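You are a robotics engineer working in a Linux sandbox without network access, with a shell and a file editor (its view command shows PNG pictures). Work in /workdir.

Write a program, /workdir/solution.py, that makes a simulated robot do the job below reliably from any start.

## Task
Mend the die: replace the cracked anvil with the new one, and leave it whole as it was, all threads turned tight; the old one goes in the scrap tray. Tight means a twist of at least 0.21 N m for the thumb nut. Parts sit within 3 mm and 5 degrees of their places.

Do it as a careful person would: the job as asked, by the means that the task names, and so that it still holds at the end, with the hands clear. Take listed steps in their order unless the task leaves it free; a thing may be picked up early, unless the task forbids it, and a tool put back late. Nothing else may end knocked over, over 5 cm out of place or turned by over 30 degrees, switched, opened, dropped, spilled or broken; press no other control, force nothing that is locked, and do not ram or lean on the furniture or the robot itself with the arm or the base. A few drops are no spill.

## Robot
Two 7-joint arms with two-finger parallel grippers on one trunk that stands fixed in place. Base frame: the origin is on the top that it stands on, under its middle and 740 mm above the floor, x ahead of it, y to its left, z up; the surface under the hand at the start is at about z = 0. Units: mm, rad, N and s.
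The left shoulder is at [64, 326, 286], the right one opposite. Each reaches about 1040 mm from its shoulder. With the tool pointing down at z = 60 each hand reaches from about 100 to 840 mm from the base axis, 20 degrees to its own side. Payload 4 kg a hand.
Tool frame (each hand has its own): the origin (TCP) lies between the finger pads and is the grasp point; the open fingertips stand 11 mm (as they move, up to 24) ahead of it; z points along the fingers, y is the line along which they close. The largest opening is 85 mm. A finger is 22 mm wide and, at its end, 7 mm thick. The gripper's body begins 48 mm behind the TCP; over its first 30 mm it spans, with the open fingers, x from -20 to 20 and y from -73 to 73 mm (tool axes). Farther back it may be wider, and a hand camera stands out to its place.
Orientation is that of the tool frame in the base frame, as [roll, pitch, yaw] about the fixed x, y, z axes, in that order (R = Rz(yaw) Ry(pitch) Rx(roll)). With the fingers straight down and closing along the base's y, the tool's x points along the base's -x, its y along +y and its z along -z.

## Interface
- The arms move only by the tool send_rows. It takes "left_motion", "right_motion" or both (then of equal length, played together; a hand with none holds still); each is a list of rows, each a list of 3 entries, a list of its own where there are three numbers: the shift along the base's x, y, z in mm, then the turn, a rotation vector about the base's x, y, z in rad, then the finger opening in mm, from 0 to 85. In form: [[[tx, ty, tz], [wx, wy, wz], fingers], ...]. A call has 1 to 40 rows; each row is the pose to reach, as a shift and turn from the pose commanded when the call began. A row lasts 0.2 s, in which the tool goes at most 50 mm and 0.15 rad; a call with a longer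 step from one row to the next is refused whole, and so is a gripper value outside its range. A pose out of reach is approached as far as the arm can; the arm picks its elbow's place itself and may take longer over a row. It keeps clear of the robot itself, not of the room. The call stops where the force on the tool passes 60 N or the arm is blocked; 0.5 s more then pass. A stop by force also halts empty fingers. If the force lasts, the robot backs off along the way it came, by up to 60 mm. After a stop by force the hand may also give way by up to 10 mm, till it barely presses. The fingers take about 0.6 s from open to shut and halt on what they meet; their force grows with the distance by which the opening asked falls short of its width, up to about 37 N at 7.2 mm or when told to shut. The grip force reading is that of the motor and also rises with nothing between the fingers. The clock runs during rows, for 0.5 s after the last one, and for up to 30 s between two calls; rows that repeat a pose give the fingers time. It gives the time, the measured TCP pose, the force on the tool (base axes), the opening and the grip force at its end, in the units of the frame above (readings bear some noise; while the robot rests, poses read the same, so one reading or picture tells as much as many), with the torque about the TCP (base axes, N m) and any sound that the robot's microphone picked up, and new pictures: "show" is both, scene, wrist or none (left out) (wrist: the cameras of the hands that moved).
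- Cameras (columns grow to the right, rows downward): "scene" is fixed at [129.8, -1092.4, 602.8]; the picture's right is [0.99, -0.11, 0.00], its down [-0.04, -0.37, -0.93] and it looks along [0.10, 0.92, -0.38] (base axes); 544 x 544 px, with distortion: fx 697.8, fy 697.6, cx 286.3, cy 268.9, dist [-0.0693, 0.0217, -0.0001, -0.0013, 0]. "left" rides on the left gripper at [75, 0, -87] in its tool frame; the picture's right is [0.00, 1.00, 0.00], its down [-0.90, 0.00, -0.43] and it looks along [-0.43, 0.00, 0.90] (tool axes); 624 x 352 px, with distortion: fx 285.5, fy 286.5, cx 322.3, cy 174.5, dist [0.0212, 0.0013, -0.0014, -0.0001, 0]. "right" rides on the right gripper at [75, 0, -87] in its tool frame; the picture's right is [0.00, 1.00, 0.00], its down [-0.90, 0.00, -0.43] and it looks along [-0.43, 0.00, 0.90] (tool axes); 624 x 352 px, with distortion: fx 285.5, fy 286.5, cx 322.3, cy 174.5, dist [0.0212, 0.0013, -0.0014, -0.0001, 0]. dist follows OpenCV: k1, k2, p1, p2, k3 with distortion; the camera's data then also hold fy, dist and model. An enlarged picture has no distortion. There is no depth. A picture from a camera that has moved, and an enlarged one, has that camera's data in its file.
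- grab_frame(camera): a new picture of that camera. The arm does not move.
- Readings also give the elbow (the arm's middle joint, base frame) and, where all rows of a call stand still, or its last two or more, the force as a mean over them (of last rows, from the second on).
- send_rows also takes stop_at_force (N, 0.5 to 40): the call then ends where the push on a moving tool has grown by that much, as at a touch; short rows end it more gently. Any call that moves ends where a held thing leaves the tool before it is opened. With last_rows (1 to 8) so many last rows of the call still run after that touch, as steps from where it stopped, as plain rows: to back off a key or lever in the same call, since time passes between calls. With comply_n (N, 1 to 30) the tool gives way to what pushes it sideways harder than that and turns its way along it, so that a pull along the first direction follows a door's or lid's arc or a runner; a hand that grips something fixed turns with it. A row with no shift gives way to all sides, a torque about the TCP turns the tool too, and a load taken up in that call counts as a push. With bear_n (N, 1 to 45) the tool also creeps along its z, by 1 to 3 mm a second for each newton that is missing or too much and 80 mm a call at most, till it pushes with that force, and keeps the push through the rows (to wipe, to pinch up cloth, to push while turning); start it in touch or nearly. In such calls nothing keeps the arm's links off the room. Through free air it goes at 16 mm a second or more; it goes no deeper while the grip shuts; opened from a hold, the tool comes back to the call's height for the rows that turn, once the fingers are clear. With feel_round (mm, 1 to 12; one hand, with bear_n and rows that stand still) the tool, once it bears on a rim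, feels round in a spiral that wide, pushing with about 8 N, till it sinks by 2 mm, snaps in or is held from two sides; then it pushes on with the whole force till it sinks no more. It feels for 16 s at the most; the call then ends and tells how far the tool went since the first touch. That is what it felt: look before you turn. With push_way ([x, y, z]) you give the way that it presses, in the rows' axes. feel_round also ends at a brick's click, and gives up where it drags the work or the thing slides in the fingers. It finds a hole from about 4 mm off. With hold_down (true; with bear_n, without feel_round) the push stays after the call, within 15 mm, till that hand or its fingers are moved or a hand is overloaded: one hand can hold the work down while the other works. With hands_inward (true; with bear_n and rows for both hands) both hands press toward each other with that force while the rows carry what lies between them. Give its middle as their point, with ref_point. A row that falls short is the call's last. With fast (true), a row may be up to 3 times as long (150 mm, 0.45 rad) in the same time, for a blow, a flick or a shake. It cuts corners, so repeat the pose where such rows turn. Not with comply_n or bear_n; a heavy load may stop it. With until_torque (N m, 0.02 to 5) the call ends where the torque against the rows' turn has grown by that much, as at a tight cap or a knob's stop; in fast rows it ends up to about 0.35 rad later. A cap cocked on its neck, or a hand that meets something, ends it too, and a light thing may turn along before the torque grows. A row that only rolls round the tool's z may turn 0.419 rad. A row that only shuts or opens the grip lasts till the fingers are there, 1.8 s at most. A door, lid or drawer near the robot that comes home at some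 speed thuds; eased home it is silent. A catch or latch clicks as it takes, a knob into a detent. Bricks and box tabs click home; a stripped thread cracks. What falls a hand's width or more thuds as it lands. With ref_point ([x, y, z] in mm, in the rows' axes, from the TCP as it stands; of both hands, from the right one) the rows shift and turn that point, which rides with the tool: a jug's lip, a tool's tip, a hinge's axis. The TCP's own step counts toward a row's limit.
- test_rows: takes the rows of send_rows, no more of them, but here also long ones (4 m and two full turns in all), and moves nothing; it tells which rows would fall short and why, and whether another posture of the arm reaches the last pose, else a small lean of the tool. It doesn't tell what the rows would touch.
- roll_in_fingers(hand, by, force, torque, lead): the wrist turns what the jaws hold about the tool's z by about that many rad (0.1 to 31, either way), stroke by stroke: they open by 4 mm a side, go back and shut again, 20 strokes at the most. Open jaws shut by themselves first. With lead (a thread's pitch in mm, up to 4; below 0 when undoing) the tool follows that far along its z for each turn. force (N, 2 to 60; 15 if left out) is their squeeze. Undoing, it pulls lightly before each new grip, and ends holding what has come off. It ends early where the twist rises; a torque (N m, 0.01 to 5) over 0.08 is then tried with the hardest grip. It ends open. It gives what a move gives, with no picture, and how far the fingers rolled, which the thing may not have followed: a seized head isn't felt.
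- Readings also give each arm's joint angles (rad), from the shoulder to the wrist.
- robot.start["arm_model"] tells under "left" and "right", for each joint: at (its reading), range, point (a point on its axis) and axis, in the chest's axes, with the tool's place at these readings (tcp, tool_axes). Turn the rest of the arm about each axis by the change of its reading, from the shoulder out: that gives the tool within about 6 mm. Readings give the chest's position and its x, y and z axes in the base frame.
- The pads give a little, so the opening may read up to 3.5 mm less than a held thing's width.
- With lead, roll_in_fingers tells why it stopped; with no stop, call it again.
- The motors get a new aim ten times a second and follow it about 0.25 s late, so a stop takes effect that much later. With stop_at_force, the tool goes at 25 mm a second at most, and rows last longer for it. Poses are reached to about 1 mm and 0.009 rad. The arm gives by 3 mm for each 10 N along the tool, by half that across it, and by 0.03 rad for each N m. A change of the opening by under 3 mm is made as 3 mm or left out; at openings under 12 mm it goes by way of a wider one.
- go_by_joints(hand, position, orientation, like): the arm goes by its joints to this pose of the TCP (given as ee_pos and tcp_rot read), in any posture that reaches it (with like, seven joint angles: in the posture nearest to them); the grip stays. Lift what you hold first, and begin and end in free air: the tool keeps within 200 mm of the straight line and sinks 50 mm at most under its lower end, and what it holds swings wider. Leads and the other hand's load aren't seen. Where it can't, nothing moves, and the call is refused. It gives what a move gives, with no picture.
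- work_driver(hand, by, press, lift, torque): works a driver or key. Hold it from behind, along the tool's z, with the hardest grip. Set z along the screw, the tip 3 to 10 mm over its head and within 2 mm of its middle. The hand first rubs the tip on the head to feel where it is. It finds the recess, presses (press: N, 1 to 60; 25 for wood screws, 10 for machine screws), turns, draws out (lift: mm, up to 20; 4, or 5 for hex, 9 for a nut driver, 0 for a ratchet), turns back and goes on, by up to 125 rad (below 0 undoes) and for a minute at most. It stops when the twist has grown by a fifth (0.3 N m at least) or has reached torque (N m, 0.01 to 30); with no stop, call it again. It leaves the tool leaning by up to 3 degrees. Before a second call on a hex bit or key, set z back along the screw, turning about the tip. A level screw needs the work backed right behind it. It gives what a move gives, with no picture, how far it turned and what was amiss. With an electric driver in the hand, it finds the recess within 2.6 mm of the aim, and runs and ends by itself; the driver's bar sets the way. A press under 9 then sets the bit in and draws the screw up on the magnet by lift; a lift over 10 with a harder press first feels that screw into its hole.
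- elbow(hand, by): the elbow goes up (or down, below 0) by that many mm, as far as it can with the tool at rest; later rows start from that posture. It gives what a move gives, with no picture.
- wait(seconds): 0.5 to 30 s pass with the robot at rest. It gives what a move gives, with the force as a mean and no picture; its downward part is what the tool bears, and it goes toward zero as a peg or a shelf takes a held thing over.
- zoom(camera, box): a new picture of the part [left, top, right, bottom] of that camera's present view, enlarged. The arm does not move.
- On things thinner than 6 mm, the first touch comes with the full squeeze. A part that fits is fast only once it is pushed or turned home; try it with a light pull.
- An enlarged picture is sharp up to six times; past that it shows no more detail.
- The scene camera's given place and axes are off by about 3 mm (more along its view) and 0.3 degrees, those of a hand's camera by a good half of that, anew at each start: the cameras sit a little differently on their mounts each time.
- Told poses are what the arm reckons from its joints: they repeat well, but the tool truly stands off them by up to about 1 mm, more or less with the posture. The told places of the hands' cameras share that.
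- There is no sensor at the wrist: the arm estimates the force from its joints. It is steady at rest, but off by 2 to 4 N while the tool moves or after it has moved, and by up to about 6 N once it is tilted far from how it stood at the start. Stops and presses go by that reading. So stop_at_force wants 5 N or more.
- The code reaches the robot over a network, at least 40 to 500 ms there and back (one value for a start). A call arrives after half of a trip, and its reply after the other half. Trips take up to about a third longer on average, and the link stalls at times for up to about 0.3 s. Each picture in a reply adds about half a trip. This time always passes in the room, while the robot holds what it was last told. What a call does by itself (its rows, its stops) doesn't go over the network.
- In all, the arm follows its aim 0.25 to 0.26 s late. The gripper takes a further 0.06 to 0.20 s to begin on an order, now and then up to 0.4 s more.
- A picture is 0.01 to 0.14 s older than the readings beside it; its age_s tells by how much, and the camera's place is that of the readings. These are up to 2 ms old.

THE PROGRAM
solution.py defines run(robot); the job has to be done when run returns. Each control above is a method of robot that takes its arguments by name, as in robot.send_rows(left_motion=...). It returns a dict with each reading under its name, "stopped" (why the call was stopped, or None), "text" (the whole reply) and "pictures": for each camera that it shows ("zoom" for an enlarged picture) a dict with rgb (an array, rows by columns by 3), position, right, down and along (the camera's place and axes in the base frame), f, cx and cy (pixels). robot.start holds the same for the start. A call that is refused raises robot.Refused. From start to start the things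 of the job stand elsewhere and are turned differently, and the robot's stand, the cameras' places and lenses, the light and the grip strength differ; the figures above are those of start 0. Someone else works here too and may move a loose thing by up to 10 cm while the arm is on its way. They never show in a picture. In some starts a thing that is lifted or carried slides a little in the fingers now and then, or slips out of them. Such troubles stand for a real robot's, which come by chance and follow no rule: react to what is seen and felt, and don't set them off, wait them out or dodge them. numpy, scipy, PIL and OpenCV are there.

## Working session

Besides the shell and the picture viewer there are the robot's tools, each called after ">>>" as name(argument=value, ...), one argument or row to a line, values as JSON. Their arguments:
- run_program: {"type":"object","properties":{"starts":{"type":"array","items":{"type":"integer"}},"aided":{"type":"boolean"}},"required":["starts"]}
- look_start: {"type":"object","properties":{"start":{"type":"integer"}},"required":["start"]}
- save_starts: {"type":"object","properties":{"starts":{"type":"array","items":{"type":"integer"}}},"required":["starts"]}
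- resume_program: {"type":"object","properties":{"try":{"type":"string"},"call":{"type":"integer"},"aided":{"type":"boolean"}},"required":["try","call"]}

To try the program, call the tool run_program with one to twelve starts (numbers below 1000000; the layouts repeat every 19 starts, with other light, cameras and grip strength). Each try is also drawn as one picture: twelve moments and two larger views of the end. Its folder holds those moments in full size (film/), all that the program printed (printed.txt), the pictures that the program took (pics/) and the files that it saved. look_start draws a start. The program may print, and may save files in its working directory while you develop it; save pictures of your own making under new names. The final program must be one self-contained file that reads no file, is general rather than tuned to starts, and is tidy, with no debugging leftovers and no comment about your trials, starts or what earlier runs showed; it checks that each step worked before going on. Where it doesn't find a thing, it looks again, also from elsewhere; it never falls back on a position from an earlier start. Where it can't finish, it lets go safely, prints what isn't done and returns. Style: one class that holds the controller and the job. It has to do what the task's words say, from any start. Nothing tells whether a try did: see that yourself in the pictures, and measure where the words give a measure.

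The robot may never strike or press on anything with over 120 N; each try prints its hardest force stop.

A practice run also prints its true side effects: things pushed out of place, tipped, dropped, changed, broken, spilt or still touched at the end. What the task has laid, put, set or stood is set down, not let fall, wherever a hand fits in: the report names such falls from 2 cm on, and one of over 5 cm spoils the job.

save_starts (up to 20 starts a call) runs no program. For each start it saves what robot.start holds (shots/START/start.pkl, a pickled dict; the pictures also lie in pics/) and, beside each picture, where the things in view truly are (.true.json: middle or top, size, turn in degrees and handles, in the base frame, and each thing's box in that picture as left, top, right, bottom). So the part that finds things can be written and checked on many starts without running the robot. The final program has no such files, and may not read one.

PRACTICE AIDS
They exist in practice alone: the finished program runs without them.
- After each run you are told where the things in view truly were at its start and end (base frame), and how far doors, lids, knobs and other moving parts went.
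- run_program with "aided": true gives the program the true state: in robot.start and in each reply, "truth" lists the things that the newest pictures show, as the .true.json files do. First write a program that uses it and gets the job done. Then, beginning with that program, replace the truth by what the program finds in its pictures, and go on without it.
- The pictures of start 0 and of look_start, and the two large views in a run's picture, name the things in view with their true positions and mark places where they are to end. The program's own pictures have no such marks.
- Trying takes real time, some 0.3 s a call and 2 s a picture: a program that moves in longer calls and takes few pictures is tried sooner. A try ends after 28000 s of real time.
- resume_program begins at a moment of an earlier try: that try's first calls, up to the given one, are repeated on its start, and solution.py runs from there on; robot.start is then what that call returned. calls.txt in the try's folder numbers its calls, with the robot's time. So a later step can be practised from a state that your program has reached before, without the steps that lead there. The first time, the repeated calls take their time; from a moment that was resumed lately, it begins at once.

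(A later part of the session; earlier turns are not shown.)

```bash
cd /workdir && dev/sm.sh 024 && wc -l src/*.py
```

```text
== start43 END 721.50 347 cpu 92 |3: d (153@14 !6mm,true0@8) <fingers did not close on> (0@8)|4: d (123@29 !17mm,true57@20) <no free spot for> .. Not done: take off the punch plate
== start46 END 1887.40 820 cpu 152 |2: d (0@8)|3: d (0@8)|4: d (0@71)|5: d (89@11) (89@11)|6: d (0@16)|9: d (13@35)|14: d (0@8)|16: d (179@8 !86mm,true0@23) (90@15)|21: The die is mended.
== start47 END 3018.70 1462 cpu 342 |2: d (0@8)|4: d (180@15) SHOVE218 <no hand could get at> (180@15) SHOVE222 <no hand could get at> (180@15 !11mm,true180@15) SHOVE378 <no hand could get at> (180@15 !14mm,true180@15) SHOVE403 <no hand could get at> (180@15) SHOVE485 <no hand could get at> (180@15) SHOVE491 <no hand could get at> (180@15) SHOVE467 <no hand could get at> (180|6: d (0@16)|7: d (30@15) SHOVE255 <no hand could get at> (0@3)|9: d (0@30)|11: d (0@16)|14: d DRIFT [-0.6,-0.9,-2.5] [0.1,0,0.2] (0@102)|16: d (0@8) <is not where it was> (0@8) <is not where it was> (0@8) <is not where it was> (0@8) <is not where it was> (0@8) <is not where it was> (0@8) <is not where it was> (0@8) <is not where it was> (0@8) <is not where it was> (30@12 !5mm,true0@8) <fingers did not close on> (0@8)|21: The die is mended.
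== start49 END 1709.80 836 cpu 126 |3: d (90@15) (90@15)|4: d (8@20 !16mm,true173@36) <no free spot for> .. Not done: take off the punch plate
== start50 END 1456.00 847 cpu 123 |4: d (180@15 !149mm,true0@106) (90@78) (0@15)|5: d (0@57)|8: d (179@14) (90@23)|9: d (0@14)|10: d (0@3)|11: d (0@16)|14: d (0@8)|21: The die is mended.
== start51 END 1798.40 970 cpu 220 |2: d (0@8)|3: d (0@8)|4: d (180@15) (90@78) (0@15)|5: d (0@16)|7: drop <arm was stopped on its way: chaos> slip (14@32)|8: d (0@30)|10: d (71@49) (0@3)|11: d (0@16)|12: DRIFT [-0.4,0.3,-2.6] [0.1,-0.1,0.3]|13: d (180@15) (90@78)|16: (0@8)|21: The die is mended.
  283 src/a_geom.py
  218 src/b_vision.py
  107 src/c_arm.py
 1103 src/d_class.py
  153 src/z_dev.py
 1864 total
```

```bash
cd /workdir && cat src/d_class.py | sed -n 1,520p
```

```text
# ---------------------------------------------------------------- the job

TIGHTENING_TORQUE = 0.45
CHECKING_TORQUE = 0.38
SEAT_TOLERANCE = 3.5
GOOD_MATCH = 0.5
ATTEMPTS = 15


def thing(name, form, seat=None):
    """Something on the bench; seat is where it belongs in the frame of the die's shoe.

    pose is None while it is lost, and doubtful while it has not been seen from close by.
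    undisturbed marks the parts that still sit on the die as they were found.
    """
    return SimpleNamespace(name=name, shape=form, seat=seat, pose=None, last_pose=pose_at(400),
                           doubtful=False, fell=False, on_die=False, undisturbed=False)


class DieMender:
    """Drives the arms, keeps track of the things on the bench and does the job."""

    def __init__(self, robot):
        self.robot = robot
        self.reading = robot.start
        self.lenses = robot.start["pictures"]
        self.hand = "right"
        self.aims = {hand: self.tool(hand) for hand in SIDES}
        self.openings = dict.fromkeys(SIDES, 85)
        self.mount_errors = {}
        self.held = self.grip = self.width = None
        self.dice = np.random.default_rng(0)
        self.free = np.zeros(MAP_PLACES.shape[:2], bool)
        self.clutter = np.zeros(MAP_PLACES.shape[:2], np.float32)

        self.body = thing("robot", ROBOT_BODY)
        self.body.pose = np.eye(4)
        self.shoe = thing("die", SHOE, np.eye(4))
        self.tray = thing("scrap tray", TRAY)
        self.leaflet = thing("leaflet", LEAFLET)
        self.old_anvil = thing("cracked anvil", OLD_ANVIL, pose_at(z=16))
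        self.new_anvil = thing("new anvil", NEW_ANVIL, pose_at(z=16))
        self.stripper = thing("stripper plate", STRIPPER, pose_at(z=34))
        self.punch = thing("punch plate", PUNCH, pose_at(z=56))
        self.springs = [thing(f"spring {k}", SPRING, pose_at(x, z=40)) for k, x in enumerate(PILLARS, 1)]
        self.nuts = [thing(f"thumb nut {k}", NUT, pose_at(x, z=86)) for k, x in enumerate(PILLARS, 1)]
        self.stack = [self.stripper, *self.springs, self.punch, *self.nuts]
        for part in (self.old_anvil, *self.stack):
            part.on_die = part.undisturbed = True
        self.things = [self.body, self.tray, self.shoe, self.leaflet, self.old_anvil, self.new_anvil, *self.stack]

    # ------------------------------------------------------------ controller

    @property
    def aim(self):
        """The pose last commanded to the working hand."""
        return self.aims[self.hand]

    @property
    def gap(self):
        return self.reading[f"{self.hand}_finger_gap"]

    def tool(self, hand=None):
        """The measured pose of a hand."""
        hand = hand or self.hand
        return pose_at(*self.reading[f"{hand}_ee_pos"], *self.reading[f"{hand}_tcp_rot"][::-1])

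    def command(self, control, ends_at=None, **arguments):
        """Runs a control of the robot and returns why it stopped early, if it did."""
        self.reading = getattr(self.robot, control)(**arguments)
        stopped = self.reading["stopped"]
        self.aims[self.hand] = self.tool() if stopped or ends_at is None else ends_at
        if self.held:
            self.held.pose = self.tool() @ self.grip
            if self.gap < self.width - 4.5:
                part, self.held = self.held, None
                part.fell = True
                self.lose(part)
                raise RuntimeError(f"the {part.name} slipped out of the fingers")
        return stopped

    def send(self, rows, ends_at, **options):
        return self.command("send_rows", ends_at, **{f"{self.hand}_motion": rows}, **options)

    def follow(self, waypoints, pace=35.0, **options):
        """Moves through the waypoints by at most pace mm a row; returns why it stopped, if it did."""
        poses = [self.aim]
        for waypoint in waypoints:
            start, step = poses[-1], between(poses[-1], waypoint)
            count = int(max(np.linalg.norm(step[:3]) / pace, np.linalg.norm(step[3:]) / 0.125)) + 1
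            poses += [nudged(start, step * k / count) for k in range(1, count + 1)]
        for first in range(1, len(poses), 40):
            batch = poses[first:first + 40]
            stopped = self.send(as_rows(self.aim, batch, self.openings[self.hand]), batch[-1], **options)
            if stopped:
                return stopped
        return None

    def probe(self, goal, limit, pace=5.0):
        """Goes straight to the goal unless the push grows by limit first; tells if it did."""
        start, step = self.aim, between(self.aim, goal)
        stopped = self.follow([goal], pace, stop_at_force=limit)
        if stopped and "row's line" in self.reading["text"]:
            share = between(start, self.tool())[:3] @ step[:3] / max(step[:3] @ step[:3], 1.0)
            self.aims[self.hand] = nudged(start, step * share)
        return bool(stopped)

    def slide(self, height, limit, pace=5.0):
        """Probes straight up or down by this much."""
        return self.probe(shifted(self.aim, height * UP), limit, pace)

    def set_fingers(self, opening):
        self.openings[self.hand] = min(opening, 85)
        self.follow([self.aim])

    def twist(self):
        """The tool's twist from the arm's bearing, on the side of the circle where the wrist is wound."""
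        joint = SIDES[self.hand] * self.reading[f"{self.hand}_joint angles"][6]
        twist = polar(self.hand, self.aim)[2]
        return twist if abs(twist) < TWIST_LIMIT else joint + wrap(twist - joint)

    def roll_to(self, twist, lead=0.0):
        """Rolls the upright tool to this twist, following a thread of this pitch."""
        angle = twist - self.twist()
        step = np.r_[lead * angle / (2 * PI) * UP, -angle * self.aim[:3, 2]]
        count = int(abs(angle) / 0.4) + 1
        rows = [[(step[:3] * k / count).tolist(), (step[3:] * k / count).tolist(), self.openings[self.hand]]
                for k in range(1, count + 1)]
        stopped = self.send(rows, nudged(self.aim, step))
        if stopped:
            raise RuntimeError(f"the wrist was stopped: {stopped}")

    # ------------------------------------------------------------ getting about

    def placed_things(self, ignore=()):
        return [item for item in self.things
                if item.pose is not None and item is not self.held and all(item is not other for other in ignore)]

    def die_things(self):
        return [self.shoe] + [item for item in self.things if item.on_die]

    def relief(self, margin, ignore=(), clutter=True):
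        """Map of how high things stand, each widened by the margin."""
        heights = self.clutter * clutter
        for item in self.placed_things(ignore):
            points = apply(item.pose, item.shape.cloud)
            col, row = np.rint(cells(points)).astype(int).clip(0, np.array(heights.shape[::-1]) - 1).T
            np.maximum.at(heights, (row, col), points[:, 2].astype(np.float32))
        return cv2.dilate(cv2.morphologyEx(heights, cv2.MORPH_CLOSE, SQUARE), disc(round(margin / CELL)))

    def safe_relief(self, margin):
        """The relief that the hand keeps over on its way."""
        return np.maximum(self.relief(margin) + 10, 38)

    def hand_cloud(self, opening=None):
        """Points all over the working hand and what it holds, in the tool frame."""
        cloud = hand_shape(round(self.gap if opening is None else opening)).cloud
        return np.r_[cloud, apply(self.grip, self.held.shape.cloud)] if self.held else cloud

    @staticmethod
    def headroom(pose, cloud, relief):
        points = apply(pose, cloud)
        return np.min(points[:, 2] - sample(relief, cells(points)))

    def route(self, goal, bulge, cloud, relief):
        """Poses that swing round the shoulder to the goal, lifted over what stands in the way."""
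        start, end = polar(self.hand, self.aim), polar(self.hand, goal)
        start[2] = self.twist()
        change = end - start
        count = int(max((apart(self.aim, goal) + 2 * abs(bulge)) / 22,
                        np.linalg.norm([change[0] + change[2], *change[3:]]) / 0.11)) + 1
        track = np.linspace(start, end, count + 1)
        track[:, 1] += bulge * np.sin(np.linspace(0, PI, count + 1))
        poses = [from_polar(self.hand, *point) for point in track]
        lowest = maximum_filter1d([-self.headroom(pose, cloud, relief) for pose in poses], 3)
        lowest[[0, -1]] = np.maximum(lowest[[0, -1]], [self.aim[2, 3], goal[2, 3]])
        return [shifted(pose, height * UP) for pose, height in zip(poses, taut(lowest))]

    def clear_route(self, goal, opening, margin):
        """The lowest route to the goal that the arm can follow, or None."""
        cloud = np.r_[self.hand_cloud(), self.hand_cloud(None if self.held else opening)]
        relief = self.safe_relief(margin)
        routes = []
        for bulge in (0, -60, 60, -130, 130, -220, 220) if apart(self.aim, goal) > 60 else (0,):
            poses = self.route(goal, bulge, cloud, relief)
            if all(effort(self.hand, pose) < np.inf for pose in poses[2:] + poses[-1:]):
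                routes.append((max(pose[2, 3] for pose in poses) + abs(bulge) / 2, poses))
        for _, poses in sorted(routes, key=lambda entry: entry[0]):
            rows = as_rows(self.aim, poses[1:-1:max(3, len(poses) // 12)] + poses[-1:], opening)
            if "fall short" not in self.robot.test_rows(**{f"{self.hand}_motion": rows})["text"]:
                return poses
        return None

    def travel(self, goal, opening=85):
        """Goes through free air to the goal, or as low over it as is clear; tells if there was a way."""
        opening = 0 if self.held else opening
        poses = self.clear_route(goal, opening, 12)
        if poses is None and self.headroom(self.aim, self.hand_cloud(85), self.safe_relief(12)) < -60:
            opening = min(opening, self.openings[self.hand])
            poses = self.clear_route(goal, opening, 2)
        if poses is None:
            return False
        if opening > self.gap + 3 and self.headroom(self.aim, self.hand_cloud(opening), self.relief(4)) < 0:
            self.follow(poses[:2])
            poses = poses[1:]
        self.openings[self.hand] = opening
        for stretch in (poses + poses[-1:], poses[-1:]):
            stopped = self.follow(stretch)
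            if stopped:
                raise RuntimeError(f"the arm was stopped on its way: {stopped}")
            if not self.retrim():
                break
        return True

    def retrim(self):
        """Brings the aim in line with the hand at rest in free air; tells if they were far apart."""
        drift = between(self.aim, self.tool())
        far = np.linalg.norm(drift[:3]) > 2.2 or np.linalg.norm(drift[3:]) > 0.015
        self.aims[self.hand] = nudged(self.aim, drift * (1 if far else 0.3))
        return far

    def go_over(self, goal, height, opening=85):
        if goal is None or not self.travel(shifted(goal, height * UP), opening):
            raise RuntimeError("no clear way for the arm")

    def withdraw(self):
        """Takes the working hand up and out to its own side."""
        for distance in (390, 330, 450):
            if self.travel(shifted(from_polar(self.hand, -0.5 * SIDES[self.hand], distance, 0), 440 * UP)):
                return
        raise RuntimeError("no clear way for the arm")

    def use(self, hand):
        """Makes this the working hand, with the other one out of its way."""
        if hand != self.hand:
            self.withdraw()
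            self.hand = hand
        if hand not in self.mount_errors and self.shoe.pose is not None:
            self.calibrate()

    def nearest_hand(self, *places):
        """The hand that works most easily over these places."""
        def strain(hand):
            distances = [np.linalg.norm(place[:2] - SHOULDERS[hand][:2]) for place in places]
            return np.maximum(0, np.abs(np.subtract(distances, 470)) - 130).sum() + 15 * (hand != self.hand)
        return min(SIDES, key=strain)

    # ------------------------------------------------------------ looking

    def look(self, item=None):
        """A picture from the working hand, enlarged on the item if one is given."""
        lens = as_view(self.lenses[self.hand])
        frame = np.array(lens.rgb.shape[1::-1])
        low, high = np.zeros(2), frame
        if item:
            pixels = project(lens, apply(item.pose, item.shape.corners), self.tool() @ CAMERA_IN_TOOL)
            low, high = (pixels.min(0) - 30).clip(0, frame), (pixels.max(0) + 30).clip(0, frame)
            size = frame * np.clip(max((high - low) / frame), 0.33, 1.0)
            low = ((low + high - size) / 2).clip(0, frame - size)
            high = low + size
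        box = [int(value) for value in (*low, *high)]
        view = as_view(self.robot.zoom(camera=self.hand, box=box)["pictures"]["zoom"])
        view.camera = nudged(view.camera, self.mount_errors.get(self.hand, np.zeros(6)), view.camera[:3, :3])
        view.fine = view.rgb.astype(np.float32)
        view.colours = colour_masks(view.rgb)
        view.colours["floor"] &= item is None
        border = 1.8 * pixels_per_mm(view, self.tool()[:3, 3])
        view.fingers = grown(silhouette(view, hand_shape(round(self.gap)).solids[:4], self.tool()), border)
        view.covered = view.fingers.copy()
        if self.held:
            view.covered |= grown(silhouette(view, self.held.shape.solids, self.held.pose), 2 * border)
        return view

    def peer(self, point, distance, twist, pitch=0.0):
        """Points the camera at a place from about this distance, twist and pitch; tells if it could."""
        bearing = polar(self.hand, pose_at(*point, roll=PI))[0]
        cloud, relief = self.hand_cloud(85), self.safe_relief(12)
        options = []
        for turn, tip, farther, ahead in itertools.product(
                (0, -0.4, 0.4, -0.9, 0.9, -1.6, 1.6), (0, -0.25, 0.25, -0.55, 0.55), (0, -25, 50), (0, -40, 40)):
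            target = apply(CAMERA_IN_TOOL, [0, ahead, distance + farther])
            tool = pose_at(*point, bearing + twist + turn, pitch + tip, PI) @ pose_at(*-target)
            cost = effort(self.hand, tool) / 4 + abs(turn) + 4 * abs(tip) + abs(farther) / 40 + abs(ahead) / 60
            if cost < np.inf:
                options.append((cost, tool))
        options.sort(key=lambda option: option[0])
        clear = (tool for _, tool in options if self.headroom(tool, cloud, relief) > -15)
        return any(self.travel(tool) for tool in itertools.islice(clear, 8))

    def look_around(self, point, distance, item=None):
        """Pictures of a place from all sides that the arm can get to."""
        twists = np.array([2.3, 0.8, -0.8, -2.3]) * (1 if self.twist() > 0 else -1)
        views = [self.look(item) for twist in twists if self.peer(point, distance, twist)]
        if not views:
            raise RuntimeError("no way to get a look")
        return views

    def hidden_in(self, view, ignore=()):
        """The pixels that show the hand or known things."""
        known = np.zeros_like(view.covered)
        for item in self.placed_things(ignore):
            known |= silhouette(view, item.shape.solids, item.pose)
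        return view.covered | grown(known, 3)

    def evidence(self, view, item):
        """How each pixel speaks for showing this thing: from 1 for its colour to -1 for the bench."""
        shade, own = view.colours["shade"], view.colours[item.shape.colour]
        weights = np.where(view.colours["bench"], np.where(shade < 0.6, -0.4, -1.0), 0.3)
        blind = view.covered | view.colours["floor"]
        for other in self.placed_things([item]):
            known = grown(silhouette(view, other.shape.solids, other.pose), 3)
            weights[known] = -0.3
            if other is self.shoe and item is self.new_anvil and known.any() and not self.stripper.on_die:
                blind |= known & (shade < 1.25 * np.median(shade[known]))
            elif other is self.body or other is self.leaflet or other.shape.colour == item.shape.colour:
                blind |= known
        return np.where(blind, 0, np.where(own, 1, weights)).astype(np.float32)

    def is_guided(self, part, pose):
        """Whether a part in this pose is on its seat, or over it on the pillars or in the pocket."""
        offset = np.linalg.inv(self.shoe.pose @ part.seat) @ pose
        return bool(apart(offset, np.eye(4)) < 2.5 and tilt_of(offset) < 0.08
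                    and (part.shape.round or abs(np.sin(yaw_of(offset))) < 0.06)
                    and -2.5 < offset[2, 3] < self.guided_length(part) - 2)

    def implausibility(self, part, pose, relief):
        """How far, up to 8 mm, a part in this pose would float in the air or be buried in the relief."""
        if self.shoe.pose is not None and self.is_guided(part, pose):
            return 0
        floating = self.headroom(pose, part.shape.cloud, relief)
        buried = -self.headroom(pose, part.shape.cloud, cv2.erode(relief, disc(4))) - 8
        return np.clip(max(floating, buried, -apply(pose, part.shape.corners)[:, 2].min()), 0, 8)

    def candidates(self, item, views, attitudes=(np.eye(4),), heights=(0,)):
        """(score, pose) pairs, best first, for where a thing may be in the views."""
        evidence = [self.evidence(view, item) for view in views]
        relief, found = self.relief(2, [item]), []
        for fit, pose in match_silhouette(views, evidence, item.shape, attitudes, heights, relief):
            if item is not self.leaflet and pose[:3, 0] @ item.last_pose[:3, 0] < 0:
                pose = pose @ pose_at(yaw=PI)
            fit -= 0.2 * (sample(self.clutter, cells(apply(pose, [item.shape.middle])))[0] > 0)
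            if len(attitudes) > 1 and fit > 0.45:
                fit -= 0.015 * self.implausibility(item, pose, relief)
            if fit > 0.45:
                found.append((fit - apart(pose, item.last_pose) / 2500, pose))
        return distinct(item.shape, found)

    def fallen_candidates(self, part, views):
        """The candidates for a part that may lie any way up, on the bench or on the die."""
        heights = {0, TRAY_FLOOR, POCKET_RIM} | {round(item.seat[2, 3] + item.shape.height)
                                                 for item in self.die_things()[1:] if item is not part}
        return self.candidates(part, views, part.shape.attitudes, sorted(heights))

    def spot(self, item, views):
        """Places a lost thing roughly where the views show it; tells if they do."""
        if item is self.shoe:
            return self.spot_die(views)
        found = self.candidates(item, views) if item.seat is None else self.fallen_candidates(item, views)
        if found:
            item.pose, item.doubtful = found[0][1], item.seat is not None
        return bool(found)

    def spot_die(self, views):
        """Places the die and what sits on it by its topmost plate; tells if the views show it."""
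        marker = next((plate for plate in (self.punch, self.stripper) if plate.on_die), self.shoe)
        for _, pose in self.candidates(marker, views, heights=marker.seat[2, 3:])[:1]:
            self.shoe.pose = pose @ np.linalg.inv(marker.seat)
            for part in self.die_things()[1:]:
                part.pose = shifted(self.shoe.pose @ part.seat, max(0, part.last_pose[2, 3] - part.seat[2, 3]) * UP)
        return self.shoe.pose is not None

    def match(self, views, items, spread, axes=np.eye(3)):
        """Fits the items, as one body, to the edges: the share that matches, their motion and the camera's.

        spread is the likely error along and about the axes, and may go on with that of the camera.
        """
        points = np.concatenate([apply(item.pose, item.shape.rim_points) for item in items])
        ways = np.concatenate([item.shape.rim_ways @ item.pose[:3, :3].T for item in items])
        frame = pose_at(*points.mean(0))
        frame[:3, :3] = axes
        spread = np.pad(np.array(spread, float), (0, 12 - len(spread)))

        def motion(state):
            return nudged(frame, state[:6], axes) @ np.linalg.inv(frame)

        def attempt(state):
            moved, seen, rims = apply(motion(state), points), [], []
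            for view in views:
                mask = view.fingers if items[0] is self.held else view.covered
                shows = ~sample(np.pad(mask[4:-4, 4:-4], 4, constant_values=True), project(view, moved), True)
                for item in self.placed_things(items):
                    shows &= ~blocked(moved, view.camera[:3, 3], item.shape, item.pose)
                for item in items:
                    shows &= ~blocked(moved, view.camera[:3, 3], item.shape, motion(state) @ item.pose)
                if shows.sum() >= 20:
                    seen.append(view)
                    rims.append((points[shows], ways[shows]))
            return match_edges(seen, rims, frame, spread, state) if seen else (state, 0.0)

        stride = np.r_[np.full(3, 5.0), np.full(3, 7 / np.linalg.norm(points - points.mean(0), axis=1).max())]
        counts = np.floor(2 * spread[:6] / stride).astype(int)
        starts = sorted(itertools.product(*(range(-n, n + 1) for n in counts)), key=np.linalg.norm)
        state, share = np.zeros(12), 0.0
        for start in starts[:80]:
            state, share = max((state, share), attempt(np.r_[start * stride, np.zeros(6)]), key=lambda r: r[1])
            if share > 0.85:
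                break
        state, share = attempt(state)
        return share, motion(state), state[6:]

    def measure(self, views, part, spread, axes=np.eye(3)):
        """Corrects the pose of a part from its edges; tells if they matched."""
        share, motion, _ = self.match(views, [part], spread, axes)
        if share > GOOD_MATCH:
            part.pose = motion @ part.pose
        return share > GOOD_MATCH

    def measure_die(self, views, spread=(6, 6, 0.3, 0, 0, 0.04)):
        """Corrects the pose of the die, and returns the error of the camera's mount."""
        items = [self.shoe] + [item for item in self.things if item.undisturbed]
        share, motion, mount_error = self.match(views, items, spread)
        if share < GOOD_MATCH:
            self.lose(self.shoe)
            raise RuntimeError("the die is not where it was")
        for item in self.die_things():
            item.pose = motion @ item.pose
        return mount_error

    def measure_grip(self):
        """Finds how the held part sits between the fingers; tells if it could be made out."""
        part, views, axes = self.held, [self.look(self.held)], self.tool()[:3, :3]
        firm = self.match(views, [part], (2, 0.4, 0.15, 0, 0.002, 0), axes)
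        slid = self.match(views, [part], (5, 0.4, 5, 0, 0.15, 0), axes)
        share, motion, _ = firm if firm[0] > slid[0] - 0.1 else slid
        if share < GOOD_MATCH:
            self.set_fingers(0)
            return False
        part.pose = motion @ part.pose
        self.grip = np.linalg.inv(self.tool()) @ part.pose
        return True

    def calibrate(self):
        """Finds how the camera sits on the working hand from views of the die from all sides."""
        views = self.look_around(apply(self.shoe.pose, [0, 0, 55]), 220, self.shoe)
        places = []
        for view in views:
            self.measure_die([view], (6, 6, 1.5, 0, 0, 0.04))
            places.append(self.shoe.pose[:3, 3] * (1, 1, 0))
        for item in self.die_things()[::-1]:
            item.pose = shifted(item.pose, np.mean(places, axis=0) - self.shoe.pose[:3, 3])
        self.mount_errors[self.hand] = self.measure_die(views, (3, 3, 0, 0, 0, 0.02, 2, 2, 2, 0.004, 0.004, 0.004))

    def map_bench(self, views):
        """Notes where the bench is bare, and how high the unknown things on it may stand."""
        def seen(masks, height=0.0):
            return np.any([on_map(view, mask, height) for view, mask in zip(views, masks)], axis=0)

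        other = [opened(~view.colours["bench"] & ~self.hidden_in(view)) for view in views]
        green = [view.colours["bench"] & ~view.covered for view in views]
        bare = seen(green)
        taken = opened(seen(other) & ~bare)
        self.free = (self.free | bare) & ~taken
        self.clutter[bare | (self.relief(4, clutter=False) > 0)] = 0
        if len(views) > 1:
            taken = opened(taken & ~seen([view.colours["floor"] for view in views]))
            for height in (16, 35, 70, 110, 280):
                self.clutter[taken] = height
                taken &= ~seen(green, height)

    def overview(self, ahead):
        """Pictures of the whole bench from both hands, held high and this far ahead."""
        views = []
        for self.hand in SIDES:
            self.openings[self.hand] = 85
            self.follow([shifted(self.aim, max(0, 420 - self.aim[2, 3]) * UP)])
        for self.hand in sorted(SIDES, key=lambda hand: SIDES[hand] * self.tool(hand)[1, 3]):
            side = SIDES[self.hand]
            tool = pose_at(ahead, -300 * side, 460, -side * PI / 2, 0, PI)
            bearing, _, twist, _, _ = polar(self.hand, tool)
            self.command("go_by_joints", hand=self.hand, position=tool[:3, 3].tolist(),
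                         orientation=[PI, 0, -side * PI / 2],
                         like=[side * bearing, 0.3, 0, 1.3, 0, 1.6, side * twist])
        for self.hand in SIDES:
            for shift in (250, -250):
                views.append(self.look())
                self.follow([shifted(self.aim, [0, shift * SIDES[self.hand], 0])])
        return views

    def survey(self):
        """Finds the tray, the die, the leaflet and the new anvil, and maps the bench."""
        views = []
        for ahead in (450, 580, 330):
            views += self.overview(ahead)
            for item in self.things[1:]:
                item.pose = None
            self.spot(self.tray, views)
            if self.spot_die(views):
                if self.spot(self.leaflet, views) and (np.linalg.inv(self.leaflet.pose) @ self.shoe.pose)[1, 3] > 0:
                    self.leaflet.pose = self.leaflet.pose @ pose_at(yaw=PI)
                self.new_anvil.pose = next((pose for _, pose in self.candidates(self.new_anvil, views)), None)
            if all(item.pose is not None for item in self.things):
                break
        if self.shoe.pose is None:
            raise RuntimeError("the die is not to be seen")
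        self.map_bench(views)
        first = self.nearest_hand(*(nut.pose[:3, 3] for nut in self.nuts))
        self.hand, = set(SIDES) - {first}
        self.use(first)

    def lose(self, item):
        """Forgets where a thing is, and with the die, where the parts on it are."""
        for lost in self.die_things() if item is self.shoe else [item]:
            lost.last_pose, lost.pose = lost.pose, None
        item.on_die = item.undisturbed = False

    def is_gone(self, item, views):
        """Whether the views show bare bench where a thing should be."""
        bare = []
```

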